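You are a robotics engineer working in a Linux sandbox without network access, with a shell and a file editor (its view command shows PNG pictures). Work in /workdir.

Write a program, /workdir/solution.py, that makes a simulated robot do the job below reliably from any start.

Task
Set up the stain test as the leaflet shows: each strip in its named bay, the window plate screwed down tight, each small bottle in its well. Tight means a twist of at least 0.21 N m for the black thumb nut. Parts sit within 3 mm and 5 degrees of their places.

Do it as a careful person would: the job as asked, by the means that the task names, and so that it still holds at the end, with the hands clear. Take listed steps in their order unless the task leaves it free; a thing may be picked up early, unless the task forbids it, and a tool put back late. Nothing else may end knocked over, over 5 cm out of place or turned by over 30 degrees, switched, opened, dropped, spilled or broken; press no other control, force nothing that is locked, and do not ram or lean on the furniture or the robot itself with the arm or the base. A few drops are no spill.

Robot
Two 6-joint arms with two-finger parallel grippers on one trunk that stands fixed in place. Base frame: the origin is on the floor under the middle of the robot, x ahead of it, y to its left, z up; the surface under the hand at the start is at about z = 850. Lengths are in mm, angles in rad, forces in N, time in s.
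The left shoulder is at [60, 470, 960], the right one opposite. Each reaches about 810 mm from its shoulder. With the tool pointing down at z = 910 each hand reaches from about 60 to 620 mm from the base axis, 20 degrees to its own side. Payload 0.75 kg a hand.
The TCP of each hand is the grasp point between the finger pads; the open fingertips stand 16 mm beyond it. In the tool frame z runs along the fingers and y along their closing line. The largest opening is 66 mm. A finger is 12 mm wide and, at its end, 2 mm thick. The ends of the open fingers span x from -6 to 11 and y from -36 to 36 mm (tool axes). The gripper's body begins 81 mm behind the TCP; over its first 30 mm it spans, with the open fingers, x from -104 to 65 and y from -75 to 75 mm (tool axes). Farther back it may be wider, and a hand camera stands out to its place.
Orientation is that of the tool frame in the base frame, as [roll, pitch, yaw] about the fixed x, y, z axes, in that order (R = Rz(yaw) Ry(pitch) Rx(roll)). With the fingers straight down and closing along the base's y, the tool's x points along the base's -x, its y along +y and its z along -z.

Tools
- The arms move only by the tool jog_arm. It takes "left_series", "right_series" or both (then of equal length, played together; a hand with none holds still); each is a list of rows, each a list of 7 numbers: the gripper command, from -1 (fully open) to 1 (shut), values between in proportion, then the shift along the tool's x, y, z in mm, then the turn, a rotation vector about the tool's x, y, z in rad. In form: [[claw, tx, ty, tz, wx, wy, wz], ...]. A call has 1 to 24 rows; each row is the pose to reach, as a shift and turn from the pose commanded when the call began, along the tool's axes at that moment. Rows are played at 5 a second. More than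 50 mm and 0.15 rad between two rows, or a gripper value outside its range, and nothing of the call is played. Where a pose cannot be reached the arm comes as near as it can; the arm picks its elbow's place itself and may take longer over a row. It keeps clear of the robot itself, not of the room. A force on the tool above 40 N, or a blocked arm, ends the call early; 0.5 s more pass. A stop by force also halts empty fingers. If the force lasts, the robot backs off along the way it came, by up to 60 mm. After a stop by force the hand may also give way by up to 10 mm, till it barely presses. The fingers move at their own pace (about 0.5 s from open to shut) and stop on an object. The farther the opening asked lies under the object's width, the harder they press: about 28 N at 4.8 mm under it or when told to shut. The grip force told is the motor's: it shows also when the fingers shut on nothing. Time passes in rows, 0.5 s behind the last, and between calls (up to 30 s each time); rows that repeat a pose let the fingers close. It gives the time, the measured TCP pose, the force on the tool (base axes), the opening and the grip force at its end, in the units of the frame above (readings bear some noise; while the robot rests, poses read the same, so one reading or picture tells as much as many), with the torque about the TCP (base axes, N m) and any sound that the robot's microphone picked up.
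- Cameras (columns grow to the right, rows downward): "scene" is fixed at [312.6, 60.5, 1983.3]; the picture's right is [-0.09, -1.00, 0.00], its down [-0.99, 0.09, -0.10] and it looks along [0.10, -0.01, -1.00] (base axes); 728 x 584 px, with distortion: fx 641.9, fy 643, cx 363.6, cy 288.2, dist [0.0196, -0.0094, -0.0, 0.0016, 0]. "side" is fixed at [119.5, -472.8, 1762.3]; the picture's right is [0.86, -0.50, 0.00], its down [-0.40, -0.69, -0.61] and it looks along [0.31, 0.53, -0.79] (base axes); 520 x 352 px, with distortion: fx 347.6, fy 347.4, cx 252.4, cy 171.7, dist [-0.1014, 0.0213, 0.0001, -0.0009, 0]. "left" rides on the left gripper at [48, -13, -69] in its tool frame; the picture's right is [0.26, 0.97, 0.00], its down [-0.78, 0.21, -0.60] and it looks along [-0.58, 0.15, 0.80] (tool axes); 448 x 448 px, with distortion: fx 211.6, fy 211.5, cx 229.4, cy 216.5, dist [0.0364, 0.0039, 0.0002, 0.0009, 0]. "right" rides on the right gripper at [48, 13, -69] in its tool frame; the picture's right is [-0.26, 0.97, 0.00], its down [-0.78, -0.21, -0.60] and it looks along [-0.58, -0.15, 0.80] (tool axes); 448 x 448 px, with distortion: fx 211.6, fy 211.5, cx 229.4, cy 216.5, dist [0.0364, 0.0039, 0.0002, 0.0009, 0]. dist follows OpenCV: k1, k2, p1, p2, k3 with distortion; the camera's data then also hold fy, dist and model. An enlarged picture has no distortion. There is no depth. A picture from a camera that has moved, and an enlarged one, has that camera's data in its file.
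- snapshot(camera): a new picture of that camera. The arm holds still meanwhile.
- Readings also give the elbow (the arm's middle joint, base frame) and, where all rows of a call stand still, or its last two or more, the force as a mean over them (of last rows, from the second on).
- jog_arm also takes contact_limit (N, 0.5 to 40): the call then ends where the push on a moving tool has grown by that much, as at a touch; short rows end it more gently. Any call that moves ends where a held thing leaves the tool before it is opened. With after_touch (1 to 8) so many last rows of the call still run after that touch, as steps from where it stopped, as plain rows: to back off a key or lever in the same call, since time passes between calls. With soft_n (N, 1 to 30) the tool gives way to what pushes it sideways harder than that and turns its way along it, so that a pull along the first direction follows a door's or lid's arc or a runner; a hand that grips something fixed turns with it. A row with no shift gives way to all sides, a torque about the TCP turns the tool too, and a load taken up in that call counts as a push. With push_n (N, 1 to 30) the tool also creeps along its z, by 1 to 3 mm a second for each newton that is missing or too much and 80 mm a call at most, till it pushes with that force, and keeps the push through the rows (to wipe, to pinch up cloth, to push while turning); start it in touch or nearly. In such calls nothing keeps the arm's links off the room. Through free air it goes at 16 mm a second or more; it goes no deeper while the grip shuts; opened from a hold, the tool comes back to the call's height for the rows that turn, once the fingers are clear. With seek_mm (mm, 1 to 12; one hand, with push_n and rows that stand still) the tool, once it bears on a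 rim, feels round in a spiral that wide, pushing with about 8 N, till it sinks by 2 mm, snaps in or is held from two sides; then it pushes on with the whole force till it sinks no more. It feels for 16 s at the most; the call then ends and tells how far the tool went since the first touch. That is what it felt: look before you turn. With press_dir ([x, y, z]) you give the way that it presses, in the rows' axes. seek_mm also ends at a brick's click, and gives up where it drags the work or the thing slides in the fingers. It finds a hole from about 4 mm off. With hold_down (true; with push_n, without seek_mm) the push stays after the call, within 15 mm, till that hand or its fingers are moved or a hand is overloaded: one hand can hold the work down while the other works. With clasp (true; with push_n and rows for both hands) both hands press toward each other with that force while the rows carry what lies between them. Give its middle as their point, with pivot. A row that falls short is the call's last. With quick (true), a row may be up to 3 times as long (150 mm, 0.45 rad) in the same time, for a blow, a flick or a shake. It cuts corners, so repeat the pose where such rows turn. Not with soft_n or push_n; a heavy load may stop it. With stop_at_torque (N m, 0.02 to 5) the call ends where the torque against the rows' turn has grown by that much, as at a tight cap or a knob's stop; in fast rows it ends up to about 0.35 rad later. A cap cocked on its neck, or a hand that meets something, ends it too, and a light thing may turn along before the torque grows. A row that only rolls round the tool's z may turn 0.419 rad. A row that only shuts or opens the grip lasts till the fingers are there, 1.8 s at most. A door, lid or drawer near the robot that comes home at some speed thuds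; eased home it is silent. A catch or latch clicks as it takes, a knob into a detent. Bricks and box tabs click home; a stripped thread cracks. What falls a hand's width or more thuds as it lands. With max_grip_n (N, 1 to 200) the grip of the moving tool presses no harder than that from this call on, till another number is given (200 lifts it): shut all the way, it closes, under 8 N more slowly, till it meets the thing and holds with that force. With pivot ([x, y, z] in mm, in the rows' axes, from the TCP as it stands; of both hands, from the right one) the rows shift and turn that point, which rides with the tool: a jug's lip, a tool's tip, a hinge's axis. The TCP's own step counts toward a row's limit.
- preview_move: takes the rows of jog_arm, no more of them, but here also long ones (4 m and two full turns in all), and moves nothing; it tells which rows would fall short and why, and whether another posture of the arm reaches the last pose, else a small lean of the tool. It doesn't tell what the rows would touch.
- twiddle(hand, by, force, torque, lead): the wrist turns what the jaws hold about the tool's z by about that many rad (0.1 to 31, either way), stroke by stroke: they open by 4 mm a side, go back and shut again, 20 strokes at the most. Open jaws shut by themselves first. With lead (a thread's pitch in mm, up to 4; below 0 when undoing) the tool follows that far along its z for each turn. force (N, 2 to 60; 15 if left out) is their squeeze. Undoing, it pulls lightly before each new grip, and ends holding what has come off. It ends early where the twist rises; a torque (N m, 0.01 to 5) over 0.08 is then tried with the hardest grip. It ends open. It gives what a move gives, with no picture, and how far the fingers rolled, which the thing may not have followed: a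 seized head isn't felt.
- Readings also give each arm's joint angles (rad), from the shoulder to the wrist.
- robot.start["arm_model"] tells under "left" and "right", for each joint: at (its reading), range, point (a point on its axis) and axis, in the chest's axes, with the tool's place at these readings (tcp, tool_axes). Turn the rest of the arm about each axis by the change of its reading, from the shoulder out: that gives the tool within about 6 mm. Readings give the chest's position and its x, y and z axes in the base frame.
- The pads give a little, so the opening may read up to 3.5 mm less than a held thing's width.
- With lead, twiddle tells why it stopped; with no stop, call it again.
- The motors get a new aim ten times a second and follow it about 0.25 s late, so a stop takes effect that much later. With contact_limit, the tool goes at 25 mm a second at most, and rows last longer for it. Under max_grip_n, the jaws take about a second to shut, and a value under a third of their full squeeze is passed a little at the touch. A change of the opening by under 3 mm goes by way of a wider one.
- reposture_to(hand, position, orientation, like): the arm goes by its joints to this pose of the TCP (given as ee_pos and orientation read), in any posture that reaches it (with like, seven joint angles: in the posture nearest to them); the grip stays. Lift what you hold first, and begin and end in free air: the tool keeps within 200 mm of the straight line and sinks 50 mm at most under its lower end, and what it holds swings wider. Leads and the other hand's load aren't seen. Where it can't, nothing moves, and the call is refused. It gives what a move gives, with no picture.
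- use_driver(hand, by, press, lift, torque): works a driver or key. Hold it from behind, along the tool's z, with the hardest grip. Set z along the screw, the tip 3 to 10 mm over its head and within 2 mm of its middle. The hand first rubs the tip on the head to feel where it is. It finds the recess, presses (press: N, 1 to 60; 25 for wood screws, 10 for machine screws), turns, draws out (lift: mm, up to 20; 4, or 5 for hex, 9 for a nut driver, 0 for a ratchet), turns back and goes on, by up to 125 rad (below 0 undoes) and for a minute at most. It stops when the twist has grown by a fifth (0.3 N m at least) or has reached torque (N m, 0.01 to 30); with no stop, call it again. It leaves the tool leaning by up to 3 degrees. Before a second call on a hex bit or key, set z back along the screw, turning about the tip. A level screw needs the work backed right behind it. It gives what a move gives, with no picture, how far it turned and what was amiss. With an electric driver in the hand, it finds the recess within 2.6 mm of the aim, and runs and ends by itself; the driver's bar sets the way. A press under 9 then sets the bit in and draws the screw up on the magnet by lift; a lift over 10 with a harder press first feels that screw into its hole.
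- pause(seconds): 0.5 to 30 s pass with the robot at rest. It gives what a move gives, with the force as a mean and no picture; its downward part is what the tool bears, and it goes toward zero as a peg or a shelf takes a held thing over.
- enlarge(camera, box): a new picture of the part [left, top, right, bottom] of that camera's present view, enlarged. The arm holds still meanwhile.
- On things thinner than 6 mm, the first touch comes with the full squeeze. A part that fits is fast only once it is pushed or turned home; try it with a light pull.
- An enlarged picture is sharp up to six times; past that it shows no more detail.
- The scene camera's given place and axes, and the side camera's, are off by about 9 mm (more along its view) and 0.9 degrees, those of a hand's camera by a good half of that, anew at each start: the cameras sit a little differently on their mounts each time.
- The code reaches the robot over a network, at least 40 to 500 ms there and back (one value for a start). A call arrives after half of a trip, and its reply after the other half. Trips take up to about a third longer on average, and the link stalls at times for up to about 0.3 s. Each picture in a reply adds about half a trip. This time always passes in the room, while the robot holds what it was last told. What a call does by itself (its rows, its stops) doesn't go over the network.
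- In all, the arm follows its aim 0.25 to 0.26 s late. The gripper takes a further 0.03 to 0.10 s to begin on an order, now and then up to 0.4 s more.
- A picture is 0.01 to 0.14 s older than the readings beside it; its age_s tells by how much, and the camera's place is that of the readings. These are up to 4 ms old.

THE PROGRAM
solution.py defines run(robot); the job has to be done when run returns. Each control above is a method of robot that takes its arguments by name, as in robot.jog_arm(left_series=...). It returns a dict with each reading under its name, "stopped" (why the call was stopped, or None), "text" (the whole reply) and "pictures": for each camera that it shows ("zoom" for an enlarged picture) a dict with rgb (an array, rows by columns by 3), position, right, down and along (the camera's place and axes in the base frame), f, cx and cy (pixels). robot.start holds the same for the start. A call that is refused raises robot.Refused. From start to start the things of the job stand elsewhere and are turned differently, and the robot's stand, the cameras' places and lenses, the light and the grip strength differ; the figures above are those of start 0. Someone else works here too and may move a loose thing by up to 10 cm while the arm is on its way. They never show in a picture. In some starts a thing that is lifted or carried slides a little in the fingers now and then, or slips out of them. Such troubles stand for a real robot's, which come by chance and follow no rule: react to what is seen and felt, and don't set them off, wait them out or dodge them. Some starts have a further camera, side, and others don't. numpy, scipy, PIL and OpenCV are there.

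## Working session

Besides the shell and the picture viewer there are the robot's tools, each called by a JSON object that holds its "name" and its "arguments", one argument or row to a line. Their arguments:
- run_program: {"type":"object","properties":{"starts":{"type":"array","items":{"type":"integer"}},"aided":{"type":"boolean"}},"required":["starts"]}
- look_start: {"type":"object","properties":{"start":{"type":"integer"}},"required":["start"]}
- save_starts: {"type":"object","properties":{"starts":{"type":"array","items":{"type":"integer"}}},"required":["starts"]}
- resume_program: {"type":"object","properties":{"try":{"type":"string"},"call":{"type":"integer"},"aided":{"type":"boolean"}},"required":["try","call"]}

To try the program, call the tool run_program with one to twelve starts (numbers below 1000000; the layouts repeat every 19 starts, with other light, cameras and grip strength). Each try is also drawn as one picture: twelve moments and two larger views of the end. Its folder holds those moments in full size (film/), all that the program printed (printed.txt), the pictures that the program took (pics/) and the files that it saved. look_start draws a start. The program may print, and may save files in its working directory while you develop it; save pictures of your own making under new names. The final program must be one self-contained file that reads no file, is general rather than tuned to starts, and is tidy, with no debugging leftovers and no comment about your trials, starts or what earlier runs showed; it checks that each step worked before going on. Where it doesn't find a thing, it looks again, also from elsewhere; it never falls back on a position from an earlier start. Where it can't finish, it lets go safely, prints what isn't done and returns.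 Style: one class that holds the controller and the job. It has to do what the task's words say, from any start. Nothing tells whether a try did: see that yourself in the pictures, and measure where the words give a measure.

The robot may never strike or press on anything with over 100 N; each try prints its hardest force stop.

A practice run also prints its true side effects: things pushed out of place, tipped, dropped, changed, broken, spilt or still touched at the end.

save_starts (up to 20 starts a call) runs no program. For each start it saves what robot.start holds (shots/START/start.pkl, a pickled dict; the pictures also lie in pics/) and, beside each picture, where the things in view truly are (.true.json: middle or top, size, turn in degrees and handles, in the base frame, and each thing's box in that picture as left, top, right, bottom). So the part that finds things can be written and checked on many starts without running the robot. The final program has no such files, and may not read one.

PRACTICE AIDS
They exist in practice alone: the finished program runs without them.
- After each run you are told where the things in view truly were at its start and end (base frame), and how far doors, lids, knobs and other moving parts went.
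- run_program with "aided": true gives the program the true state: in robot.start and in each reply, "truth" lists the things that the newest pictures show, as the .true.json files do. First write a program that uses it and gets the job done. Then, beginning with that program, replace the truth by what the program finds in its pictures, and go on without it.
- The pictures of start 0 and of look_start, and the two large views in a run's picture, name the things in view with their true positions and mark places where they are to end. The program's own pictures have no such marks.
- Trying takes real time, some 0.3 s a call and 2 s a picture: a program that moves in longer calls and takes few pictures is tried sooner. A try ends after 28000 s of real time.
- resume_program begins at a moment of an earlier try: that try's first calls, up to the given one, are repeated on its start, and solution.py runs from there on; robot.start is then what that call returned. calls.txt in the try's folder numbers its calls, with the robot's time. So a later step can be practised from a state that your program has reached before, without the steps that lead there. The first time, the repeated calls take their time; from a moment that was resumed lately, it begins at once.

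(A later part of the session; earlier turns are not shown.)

View /workdir/v/sc0.png

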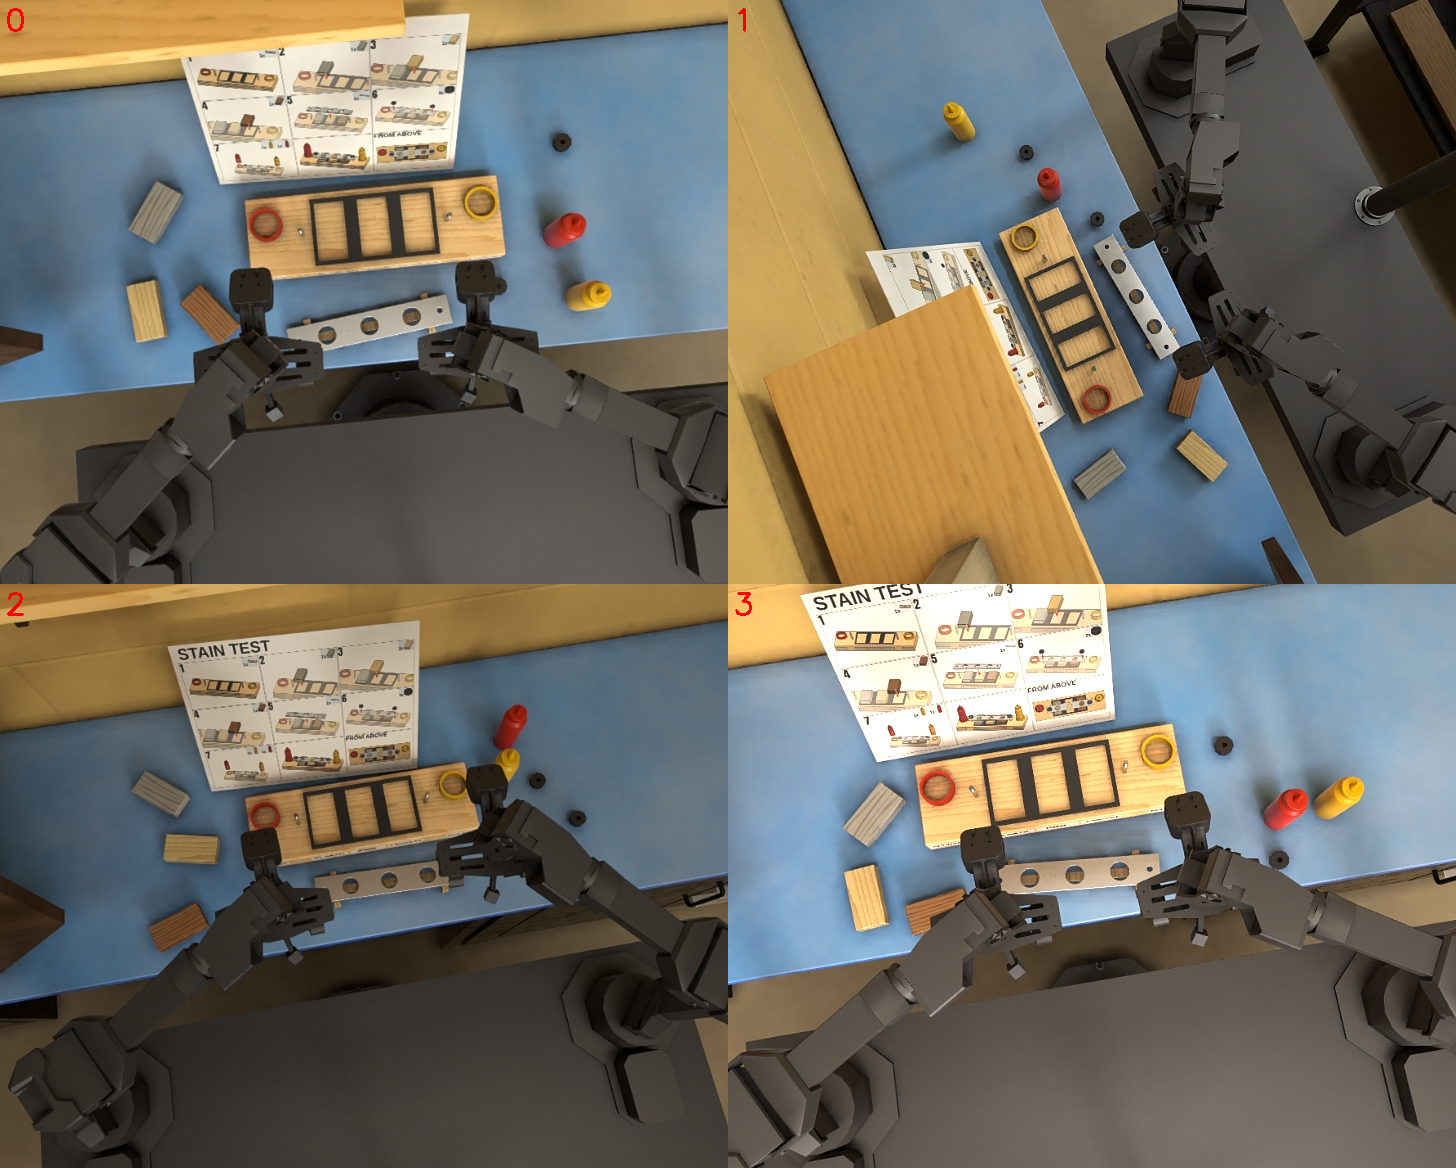

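View /workdir/v/sc1.png

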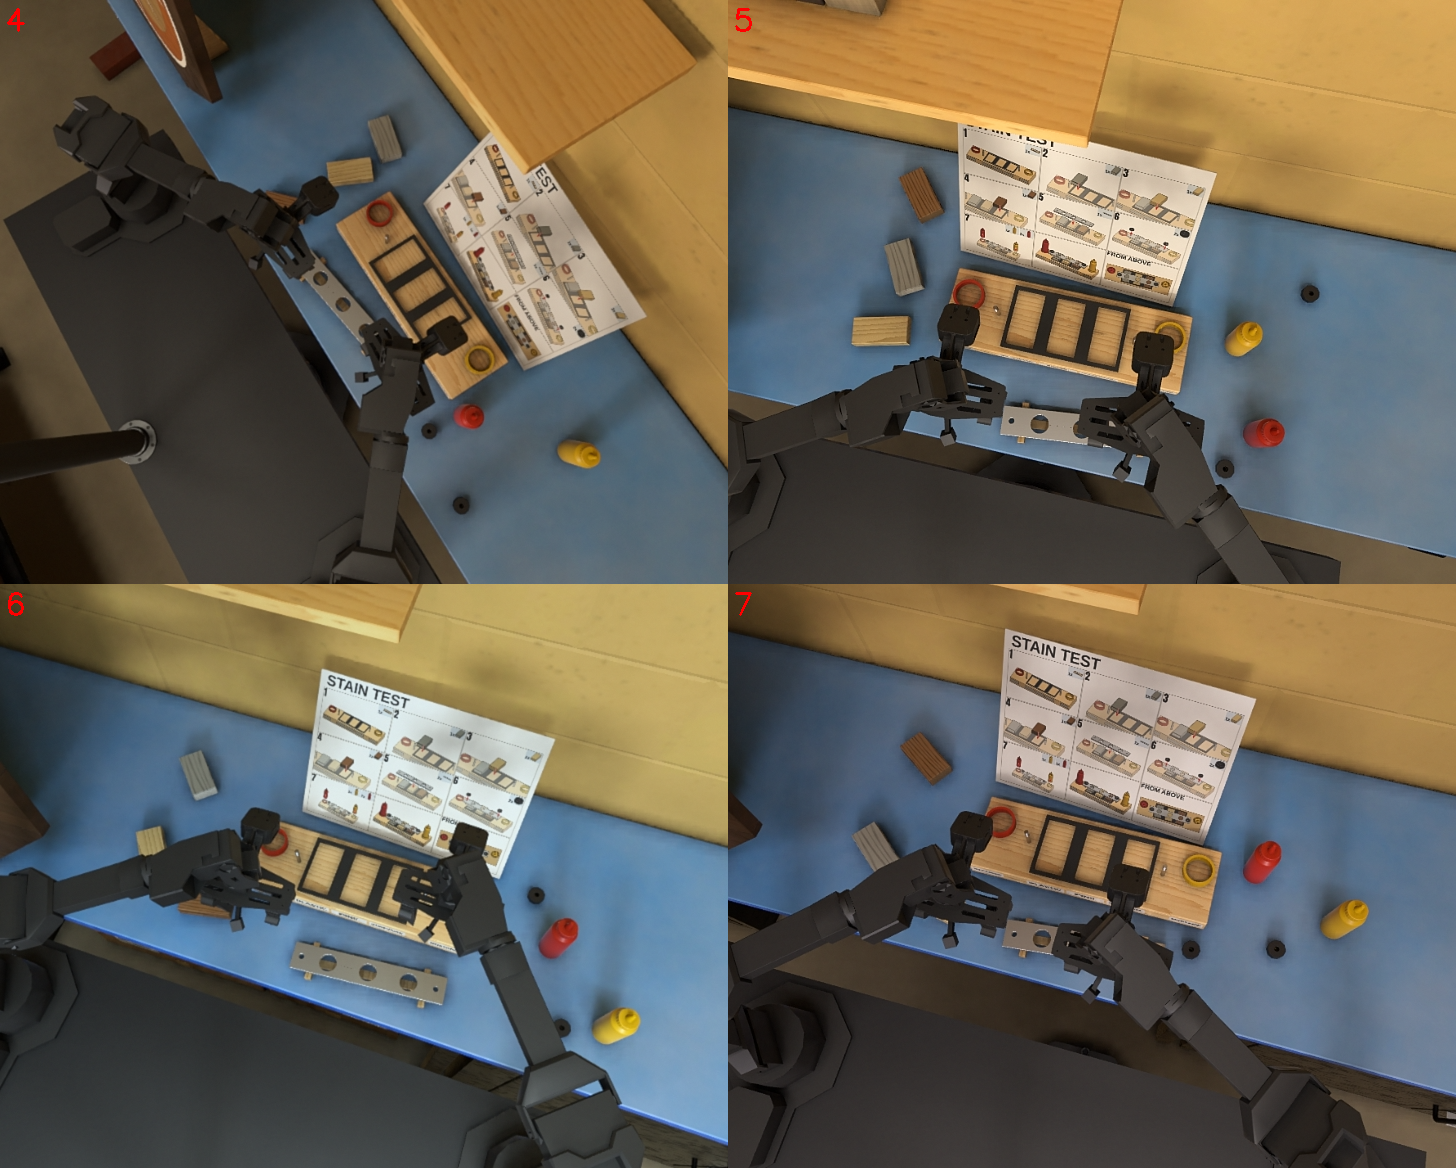

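View /workdir/v/sc2.png

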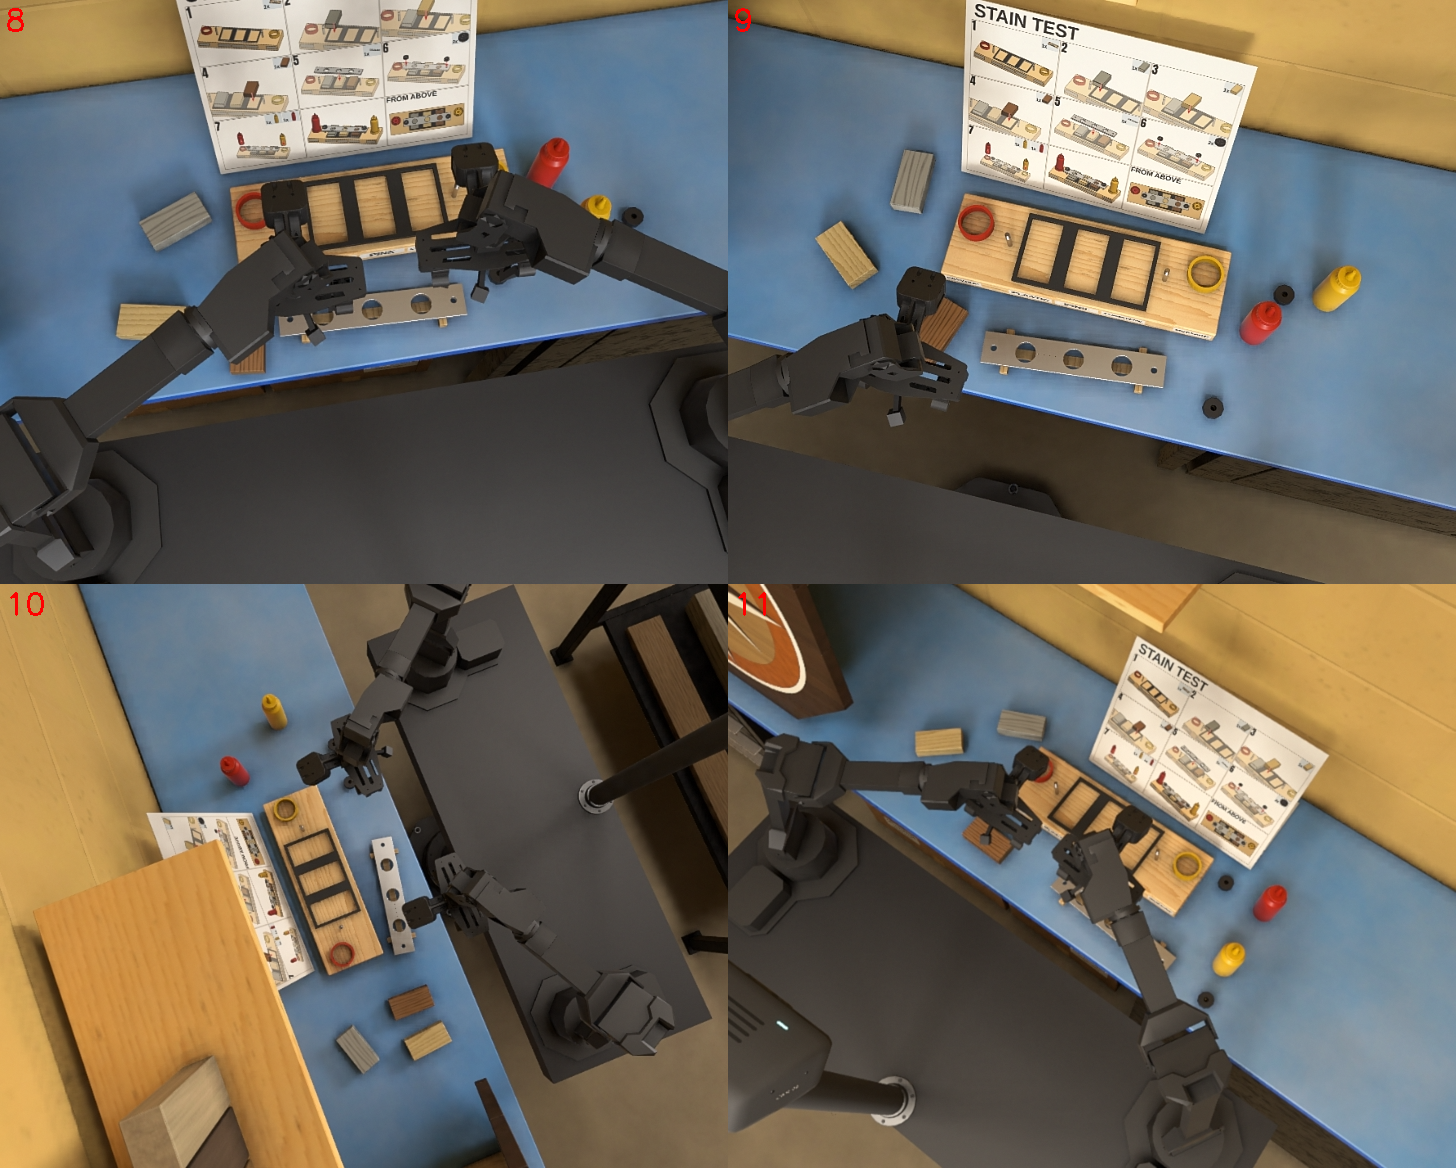

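View /workdir/v/sc3.png

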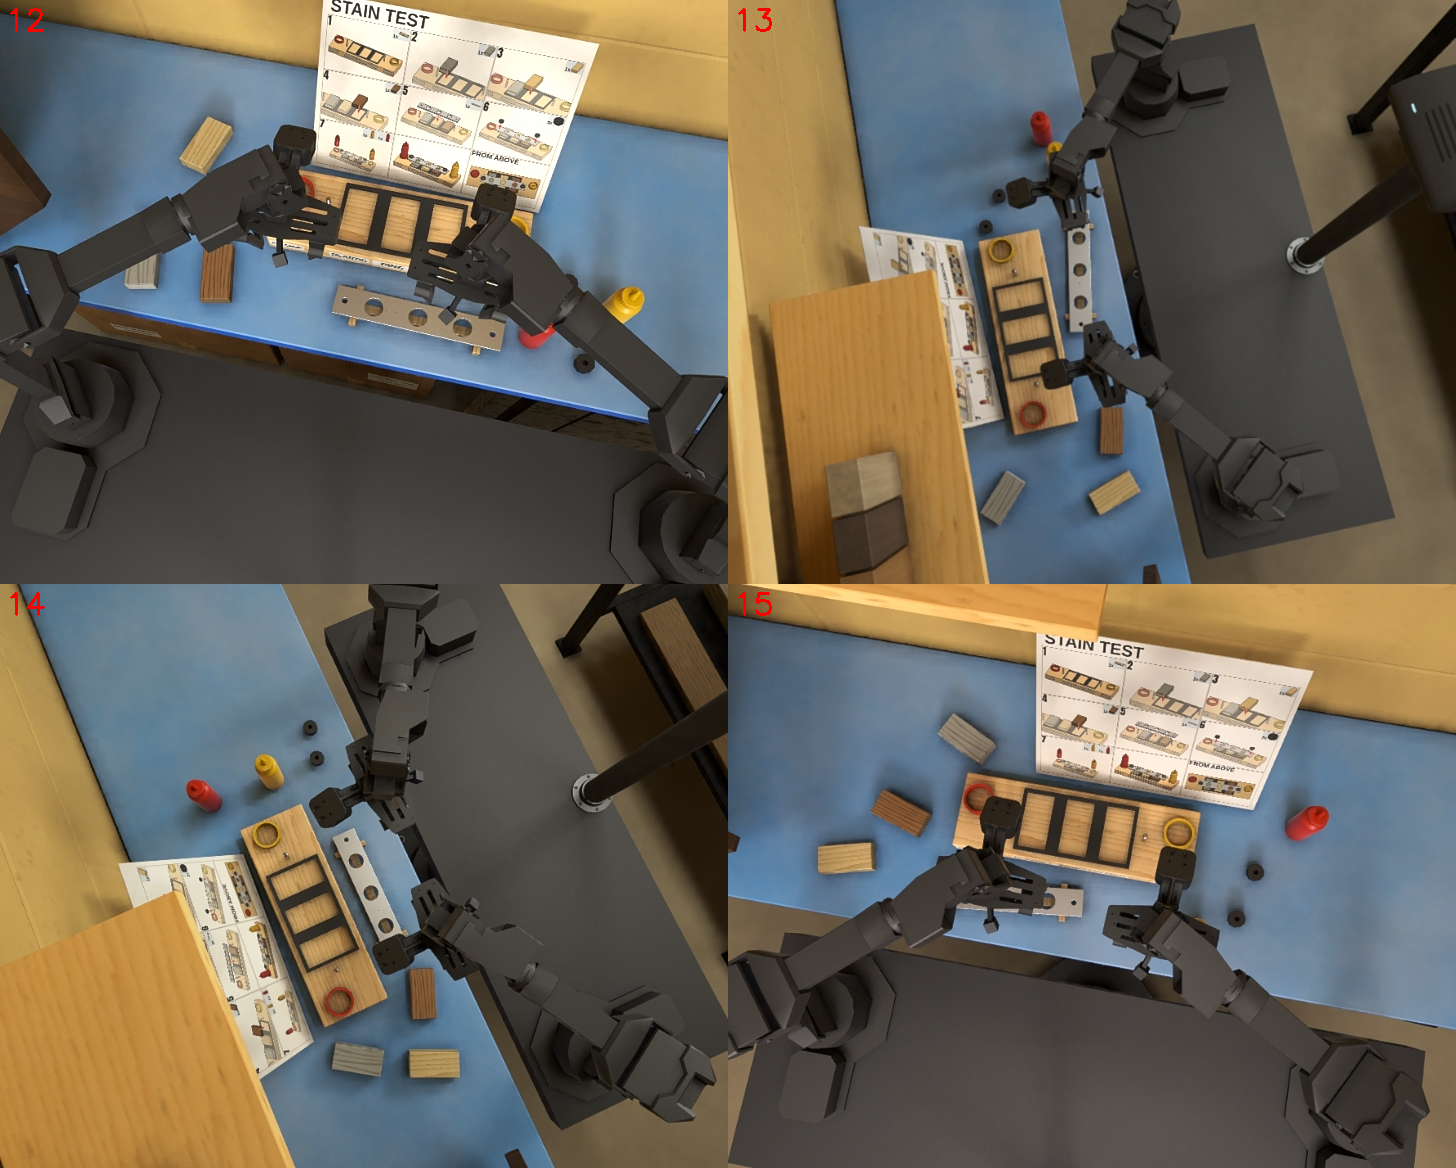

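View /workdir/v/sc4.png

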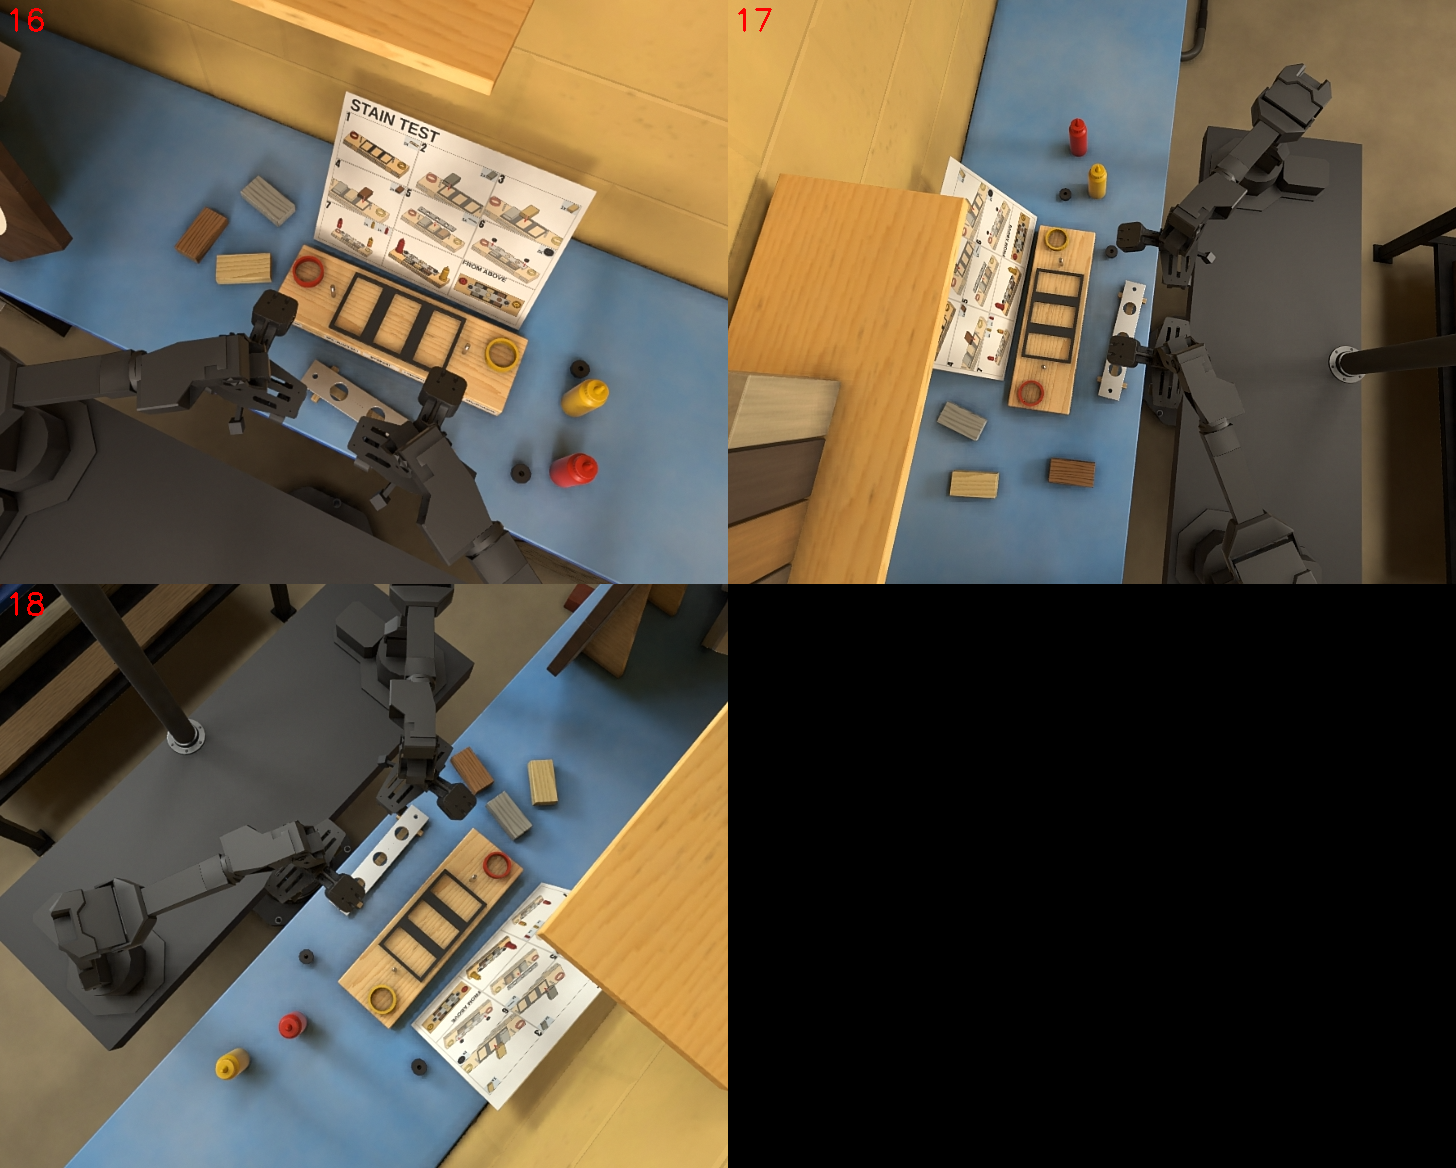

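```bash
cd /workdir; cat > solution.py <<'E'
import numpy as np, cv2, json
def run(robot):
    s=robot.start
    print(json.dumps(s.get('truth'))[:3000])
    print([m for m in dir(robot) if not m.startswith('_')])
    for name,box in [('leaf',[225,0,535,235]),('l1',[230,10,390,130]),('l2',[370,50,530,170]),('l3',[230,100,390,220]),('l4',[340,120,500,240]),('pl1',[205,185,365,345]),('pl2',[355,195,515,355]),('plate',[245,310,445,410]),('bot',[460,250,650,430]),('strip',[80,140,220,300])]:
        r=robot.enlarge(camera='scene',box=box)
        p=r['pictures']['zoom']
        print(name,p['rgb'].shape,{k:v for k,v in p.items() if k!='rgb'})
        cv2.imwrite(f'z_{name}.png',p['rgb'][...,::-1])
    print(r['text'])
E
```

```text
(no output)
```

{"name": "run_program", "arguments": {
  "starts": [9],
  "aided": true
}}

```text
start 9: the program ran to its end; ended at 3 s after 10 calls; force stops 0; side effects: none; picture: runs/002_start9/film.png
truly, at the start (base frame, mm): plastic test strip middle [640.0, 206.0, 862.0], turned -87.0 degrees; pine test strip middle [492.0, 272.0, 862.0], turned -39.0 degrees; composite test strip middle [405.0, 95.0, 862.0], turned 72.0 degrees; window plate middle [408.0, -125.0, 868.0], turned -85.0 degrees; small ketchup bottle middle [521.0, -390.0, 920.0], turned 111.0 degrees; small mustard bottle middle [602.0, -495.0, 920.0], turned 79.0 degrees; black thumb nut middle [588.0, -427.0, 859.0], turned 65.0 degrees; black thumb nut middle [385.0, -349.0, 859.0], turned -175.0 degrees; plate rest middle [408.0, -125.0, 857.0], turned -85.0 degrees; stain test plank middle [560.0, -110.0, 894.0], turned -90.0 degrees
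truly, at the end (base frame, mm): plastic test strip middle [640.0, 206.0, 862.0], turned -87.0 degrees; pine test strip middle [492.0, 272.0, 862.0], turned -39.0 degrees; composite test strip middle [405.0, 95.0, 862.0], turned 72.0 degrees; window plate middle [408.0, -125.0, 868.0], turned -85.0 degrees; small ketchup bottle middle [521.0, -390.0, 920.0], turned 111.0 degrees; small mustard bottle middle [602.0, -495.0, 920.0], turned 79.0 degrees; black thumb nut middle [588.0, -427.0, 859.0], turned 65.0 degrees; black thumb nut middle [385.0, -349.0, 859.0], turned -175.0 degrees; plate rest middle [408.0, -125.0, 857.0], turned -85.0 degrees; stain test plank middle [560.0, -110.0, 894.0], turned -90.0 degrees
[ 0.2381, -0.9712,  0.    ]), 'down': array([-0.9295, -0.2279, -0.29  ]), 'along': array([ 0.2817,  0.0691, -0.957 ]), 'f': 1793.3, 'cx': 325.8, 'cy': 690.1, 'age_s': 0.097}
l1 (581, 728, 3) {'position': array([ 182.5, -203.5, 2023.5]), 'right': array([ 0.2381, -0.9712,  0.    ]), 'down': array([-0.9295, -0.2279, -0.29  ]), 'along': array([ 0.2817,  0.0691, -0.957 ]), 'f': 3472.4, 'cx': 608.0, 'cy': 1280.2, 'age_s': 0.109}
l2 (581, 728, 3) {'position': array([ 182.5, -203.5, 2023.5]), 'right': array([ 0.2381, -0.9712,  0.    ]), 'down': array([-0.9295, -0.2279, -0.29  ]), 'along': array([ 0.2817,  0.0691, -0.957 ]), 'f': 3477.7, 'cx': -28.8, 'cy': 1099.9, 'age_s': 0.065}
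l3 (581, 728, 3) {'position': array([ 182.5, -203.5, 2023.5]), 'right': array([ 0.2381, -0.9712,  0.    ]), 'down': array([-0.9295, -0.2279, -0.29  ]), 'along': array([ 0.2817,  0.0691, -0.957 ]), 'f': 3472.4, 'cx': 608.0, 'cy': 872.5, 'age_s': 0.078}
l4 (581, 728, 3) {'position': array([ 182.5, -203.5, 2023.5]), 'right': array([ 0.2381, -0.9712,  0.    ]), 'down': array([-0.9295, -0.2279, -0.29  ]), 'along': array([ 0.2817,  0.0691, -0.957 ]), 'f': 3474.2, 'cx': 107.6, 'cy': 781.9, 'age_s': 0.111}
pl1 (581, 728, 3) {'position': array([ 182.5, -203.5, 2023.5]), 'right': array([ 0.2381, -0.9712,  0.    ]), 'down': array([-0.9295, -0.2279, -0.29  ]), 'along': array([ 0.2817,  0.0691, -0.957 ]), 'f': 2776.1, 'cx': 650.0, 'cy': 374.8, 'age_s': 0.087}
pl2 (581, 728, 3) {'position': array([ 182.5, -203.5, 2023.5]), 'right': array([ 0.2381, -0.9712,  0.    ]), 'down': array([-0.9295, -0.2279, -0.29  ]), 'along': array([ 0.2817,  0.0691, -0.957 ]), 'f': 2776.1, 'cx': 104.6, 'cy': 338.3, 'age_s': 0.099}
plate (581, 728, 3) {'position': array([ 182.5, -203.5, 2023.5]), 'right': array([ 0.2381, -0.9712,  0.    ]), 'down': array([-0.9295, -0.2279, -0.29  ]), 'along': array([ 0.2817,  0.0691, -0.957 ]), 'f': 2777.1, 'cx': 431.9, 'cy': 29.6, 'age_s': 0.065}
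bot (581, 728, 3) {'position': array([ 182.5, -203.5, 2023.5]), 'right': array([ 0.2381, -0.9712,  0.    ]), 'down': array([-0.9295, -0.2279, -0.29  ]), 'along': array([ 0.2817,  0.0691, -0.957 ]), 'f': 2470.7, 'cx': -253.7, 'cy': 123.2, 'age_s': 0.088}
strip (581, 728, 3) {'position': array([ 182.5, -203.5, 2023.5]), 'right': array([ 0.2381, -0.9712,  0.    ]), 'down': array([-0.9295, -0.2279, -0.29  ]), 'along': array([ 0.2817,  0.0691, -0.957 ]), 'f': 2777.5, 'cx': 1141.2, 'cy': 538.2, 'age_s': 0.091}
3.64 times; it has an f, cx and cy of its own
```

```bash
cd /workdir; ls -R runs/002_start9; head -c 4000 runs/002_start9/printed.txt; tail -30 runs/002_start9/printed.txt | cut -c1-300; cat runs/002_start9/calls.txt; ls
```

```text
runs/002_start9:
calls.txt
film
film.png
pics
printed.txt
solution.py
z_bot.png
z_l1.png
z_l2.png
z_l3.png
z_l4.png
z_leaf.png
z_pl1.png
z_pl2.png
z_plate.png
z_strip.png

runs/002_start9/film:
00_0s.png
01_0s.png
02_0s.png
03_0s.png
04_0s.png
05_0s.png
06_3s.png
07_3s.png
08_3s.png
09_3s.png
10_3s.png
11_3s.png

runs/002_start9/pics:
000_left.json
000_left.png
000_right.json
000_right.png
000_scene.json
000_scene.png
000_side.json
000_side.png
001_zoom.json
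001_zoom.png
002_zoom.json
002_zoom.png
003_zoom.json
003_zoom.png
004_zoom.json
004_zoom.png
005_zoom.json
005_zoom.png
006_zoom.json
006_zoom.png
007_zoom.json
007_zoom.png
008_zoom.json
008_zoom.png
009_zoom.json
009_zoom.png
010_zoom.json
010_zoom.png
[{"name": "plastic test strip", "centre": [640.0, 206.0, 862.0], "size": [50.0, 100.0, 25.0], "yaw": -87.0, "tilt": 0, "foot_top_z": [850.0, 875.0]}, {"name": "pine test strip", "centre": [492.0, 272.0, 862.0], "size": [50.0, 100.0, 25.0], "yaw": -39.0, "tilt": 0, "foot_top_z": [850.0, 875.0]}, {"name": "composite test strip", "centre": [405.0, 95.0, 862.0], "size": [50.0, 100.0, 25.0], "yaw": 72.0, "tilt": 0, "foot_top_z": [850.0, 875.0]}, {"name": "window plate", "centre": [408.0, -125.0, 868.0], "size": [284.0, 50.0, 8.0], "yaw": -85.0, "tilt": 0, "foot_top_z": [864.0, 872.0]}, {"name": "small ketchup bottle", "centre": [521.0, -390.0, 920.0], "size": [45.0, 45.0, 140.0], "yaw": 111.0, "tilt": 0, "foot_top_z": [850.0, 990.0]}, {"name": "small mustard bottle", "centre": [602.0, -495.0, 920.0], "size": [45.0, 45.0, 140.0], "yaw": 79.0, "tilt": 0, "foot_top_z": [850.0, 990.0]}, {"name": "black thumb nut", "centre": [588.0, -427.0, 859.0], "size": [32.0, 30.0, 18.0], "yaw": 65.0, "tilt": 0, "foot_top_z": [850.0, 868.0]}, {"name": "black thumb nut", "centre": [385.0, -349.0, 859.0], "size": [32.0, 30.0, 18.0], "yaw": -175.0, "tilt": 0, "foot_top_z": [850.0, 868.0]}, {"name": "plate rest", "centre": [408.0, -125.0, 857.0], "size": [222.0, 70.0, 14.0], "yaw": -85.0, "tilt": 0, "foot_top_z": [850.0, 864.0]}, {"name": "stain test plank", "centre": [560.0, -110.0, 894.0], "size": [440.0, 140.0, 88.0], "yaw": -90.0, "tilt": 0, "foot_top_z": [850.0, 938.0]}]
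['Refused', 'start']
leaf (581, 728, 3) {'position': array([ 182.5, -203.5, 2023.5]), 'right': array([ 0.2381, -0.9712,  0.    ]), 'down': array([-0.9295, -0.2279, -0.29  ]), 'along': array([ 0.2817,  0.0691, -0.957 ]), 'f': 1793.3, 'cx': 325.8, 'cy': 690.1, 'age_s': 0.097}
l1 (581, 728, 3) {'position': array([ 182.5, -203.5, 2023.5]), 'right': array([ 0.2381, -0.9712,  0.    ]), 'down': array([-0.9295, -0.2279, -0.29  ]), 'along': array([ 0.2817,  0.0691, -0.957 ]), 'f': 3472.4, 'cx': 608.0, 'cy': 1280.2, 'age_s': 0.109}
l2 (581, 728, 3) {'position': array([ 182.5, -203.5, 2023.5]), 'right': array([ 0.2381, -0.9712,  0.    ]), 'down': array([-0.9295, -0.2279, -0.29  ]), 'along': array([ 0.2817,  0.0691, -0.957 ]), 'f': 3477.7, 'cx': -28.8, 'cy': 1099.9, 'age_s': 0.065}
l3 (581, 728, 3) {'position': array([ 182.5, -203.5, 2023.5]), 'right': array([ 0.2381, -0.9712,  0.    ]), 'down': array([-0.9295, -0.2279, -0.29  ]), 'along': array([ 0.2817,  0.0691, -0.957 ]), 'f': 3472.4, 'cx': 608.0, 'cy': 872.5, 'age_s': 0.078}
l4 (581, 728, 3) {'position': array([ 182.5, -203.5, 2023.5]), 'right': array([ 0.2381, -0.9712,  0.    ]), 'down': array([-0.9295, -0.2279, -0.29  ]), 'along': array([ 0.2817,  0.0691, -0.957 ]), 'f': 3474.2, 'cx': 107.6, 'cy': 781.9, 'age_s': 0.111}
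pl1 (581, 728, 3) {'position': array([ 182.5, -203.5, 2023.5]), 'right': array([ 0.2381, -0.9712,  0.    ]), 'down': array([-0.9295, -0.2279, -0.29  ]), 'along': array([ 0.2817,  0.0691, -0.957 ]), 'f': 2776.1, 'cx': 650.0, 'cy': 374.8, 'age_s': 0.087}
pl2 (581, 728, 3) {'position': array([ 182.5, -203.5, 2023.5]), 'right': array([ 0.2381, -0.9712,  0.    ]), 'down': array([-0.9295, -0.2279, -0.29  ]), 'along': array([ 0.2817,  0.0691, -0.957 ]), 'f': 2776.1, 'cx': 104.6, 'cy': 338.3, 'age_s': 0.099}
plate (581, 728, 3) {'position': array([ 182.5, -203.5, 2023.5]), 'right': array([ 0.2381, -0.9712,  0.    ]), 'down': array([-0.9295, -0.2279, -0.29  ]), 'along': array([ 0.2817,  0.0691, -0.957 ]), 'f': 2777.1, 'cx': 431.9, 'cy': 29.6, 'age_s': 0.065}
bot (581, 728, 3) {'position': array([ 182.5, -203.5, 2023.5]), 'right': array([ 0.2381, -0.9712,  0.    ]), 'down': array([-0.9295, -0.2279, -0.29  ]), 'along': array([ 0.2817,  0.0691, -0.957 ]), 'f': 2470.7, 'cx': -253.7, 'cy': 123.2, 'age_s': 0.088}
strip (581, 728, 3) {'position': array([ 182.5, -203.5, 2023.5]), 'right': array([ 0.2381, -0.9712,  0.    ]), 'down': array([-0.9295, -0.2279, -0.29  ]), 'along': array([ 0.2817,  0.0691, -0.957 ]), 'f': 2777.5, 'cx': 1141.2, [{"name": "plastic test strip", "centre": [640.0, 206.0, 862.0], "size": [50.0, 100.0, 25.0], "yaw": -87.0, "tilt": 0, "foot_top_z": [850.0, 875.0]}, {"name": "pine test strip", "centre": [492.0, 272.0, 862.0], "size": [50.0, 100.0, 25.0], "yaw": -39.0, "tilt": 0, "foot_top_z": [850.0, 875.0]}, {"na
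['Refused', 'start']
leaf (581, 728, 3) {'position': array([ 182.5, -203.5, 2023.5]), 'right': array([ 0.2381, -0.9712,  0.    ]), 'down': array([-0.9295, -0.2279, -0.29  ]), 'along': array([ 0.2817,  0.0691, -0.957 ]), 'f': 1793.3, 'cx': 325.8, 'cy': 690.1, 'age_s': 0.097}
l1 (581, 728, 3) {'position': array([ 182.5, -203.5, 2023.5]), 'right': array([ 0.2381, -0.9712,  0.    ]), 'down': array([-0.9295, -0.2279, -0.29  ]), 'along': array([ 0.2817,  0.0691, -0.957 ]), 'f': 3472.4, 'cx': 608.0, 'cy': 1280.2, 'age_s': 0.109}
l2 (581, 728, 3) {'position': array([ 182.5, -203.5, 2023.5]), 'right': array([ 0.2381, -0.9712,  0.    ]), 'down': array([-0.9295, -0.2279, -0.29  ]), 'along': array([ 0.2817,  0.0691, -0.957 ]), 'f': 3477.7, 'cx': -28.8, 'cy': 1099.9, 'age_s': 0.065}
l3 (581, 728, 3) {'position': array([ 182.5, -203.5, 2023.5]), 'right': array([ 0.2381, -0.9712,  0.    ]), 'down': array([-0.9295, -0.2279, -0.29  ]), 'along': array([ 0.2817,  0.0691, -0.957 ]), 'f': 3472.4, 'cx': 608.0, 'cy': 872.5, 'age_s': 0.078}
l4 (581, 728, 3) {'position': array([ 182.5, -203.5, 2023.5]), 'right': array([ 0.2381, -0.9712,  0.    ]), 'down': array([-0.9295, -0.2279, -0.29  ]), 'along': array([ 0.2817,  0.0691, -0.957 ]), 'f': 3474.2, 'cx': 107.6, 'cy': 781.9, 'age_s': 0.111}
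pl1 (581, 728, 3) {'position': array([ 182.5, -203.5, 2023.5]), 'right': array([ 0.2381, -0.9712,  0.    ]), 'down': array([-0.9295, -0.2279, -0.29  ]), 'along': array([ 0.2817,  0.0691, -0.957 ]), 'f': 2776.1, 'cx': 650.0, 'cy': 374.8, 'age_s': 0.087}
pl2 (581, 728, 3) {'position': array([ 182.5, -203.5, 2023.5]), 'right': array([ 0.2381, -0.9712,  0.    ]), 'down': array([-0.9295, -0.2279, -0.29  ]), 'along': array([ 0.2817,  0.0691, -0.957 ]), 'f': 2776.1, 'cx': 104.6, 'cy': 338.3, 'age_s': 0.099}
plate (581, 728, 3) {'position': array([ 182.5, -203.5, 2023.5]), 'right': array([ 0.2381, -0.9712,  0.    ]), 'down': array([-0.9295, -0.2279, -0.29  ]), 'along': array([ 0.2817,  0.0691, -0.957 ]), 'f': 2777.1, 'cx': 431.9, 'cy': 29.6, 'age_s': 0.065}
bot (581, 728, 3) {'position': array([ 182.5, -203.5, 2023.5]), 'right': array([ 0.2381, -0.9712,  0.    ]), 'down': array([-0.9295, -0.2279, -0.29  ]), 'along': array([ 0.2817,  0.0691, -0.957 ]), 'f': 2470.7, 'cx': -253.7, 'cy': 123.2, 'age_s': 0.088}
strip (581, 728, 3) {'position': array([ 182.5, -203.5, 2023.5]), 'right': array([ 0.2381, -0.9712,  0.    ]), 'down': array([-0.9295, -0.2279, -0.29  ]), 'along': array([ 0.2817,  0.0691, -0.957 ]), 'f': 2777.5, 'cx': 1141.2, 'cy': 538.2, 'age_s': 0.091}
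3.64 times; it has an f, cx and cy of its own
1 0.2 s enlarge
2 0.4 s enlarge
3 0.7 s enlarge
4 1.0 s enlarge
5 1.3 s enlarge
6 1.6 s enlarge
7 1.9 s enlarge
8 2.2 s enlarge
9 2.5 s enlarge
10 2.8 s enlarge
pics
runs
shots
solution.py
start0
v
```

```bash
cd /workdir; cat > mont.py <<'E'
import sys,cv2,numpy as np
def mont(files,out,cols=2,w=None,labels=True):
    ims=[]
    for f in files:
        im=cv2.imread(f) if isinstance(f,str) else f
        if w: im=cv2.resize(im,(w,int(im.shape[0]*w/im.shape[1])),interpolation=cv2.INTER_AREA if w<im.shape[1] else cv2.INTER_CUBIC)
        im=im.copy()
        if labels and isinstance(f,str): cv2.putText(im,'/'.join(f.split('/')[-3:])[-34:],(4,14),0,0.45,(0,255,255),1)
        ims.append(im)
    H=max(i.shape[0] for i in ims);W=max(i.shape[1] for i in ims)
    rows=(len(ims)+cols-1)//cols
    M=np.zeros((rows*H,cols*W,3),np.uint8)
    for k,i in enumerate(ims): M[k//cols*H:k//cols*H+i.shape[0],k%cols*W:k%cols*W+i.shape[1]]=i
    cv2.imwrite(out,M)
if __name__=='__main__':
    mont(sys.argv[4:],sys.argv[1],int(sys.argv[2]),int(sys.argv[3]) or None)
E
R=runs/002_start9; python3 mont.py v/a.png 2 0 $R/z_l[1-4].png; python3 mont.py v/b.png 2 0 $R/z_pl1.png $R/z_pl2.png $R/z_plate.png $R/z_bot.png
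```

```text
(no output)
```

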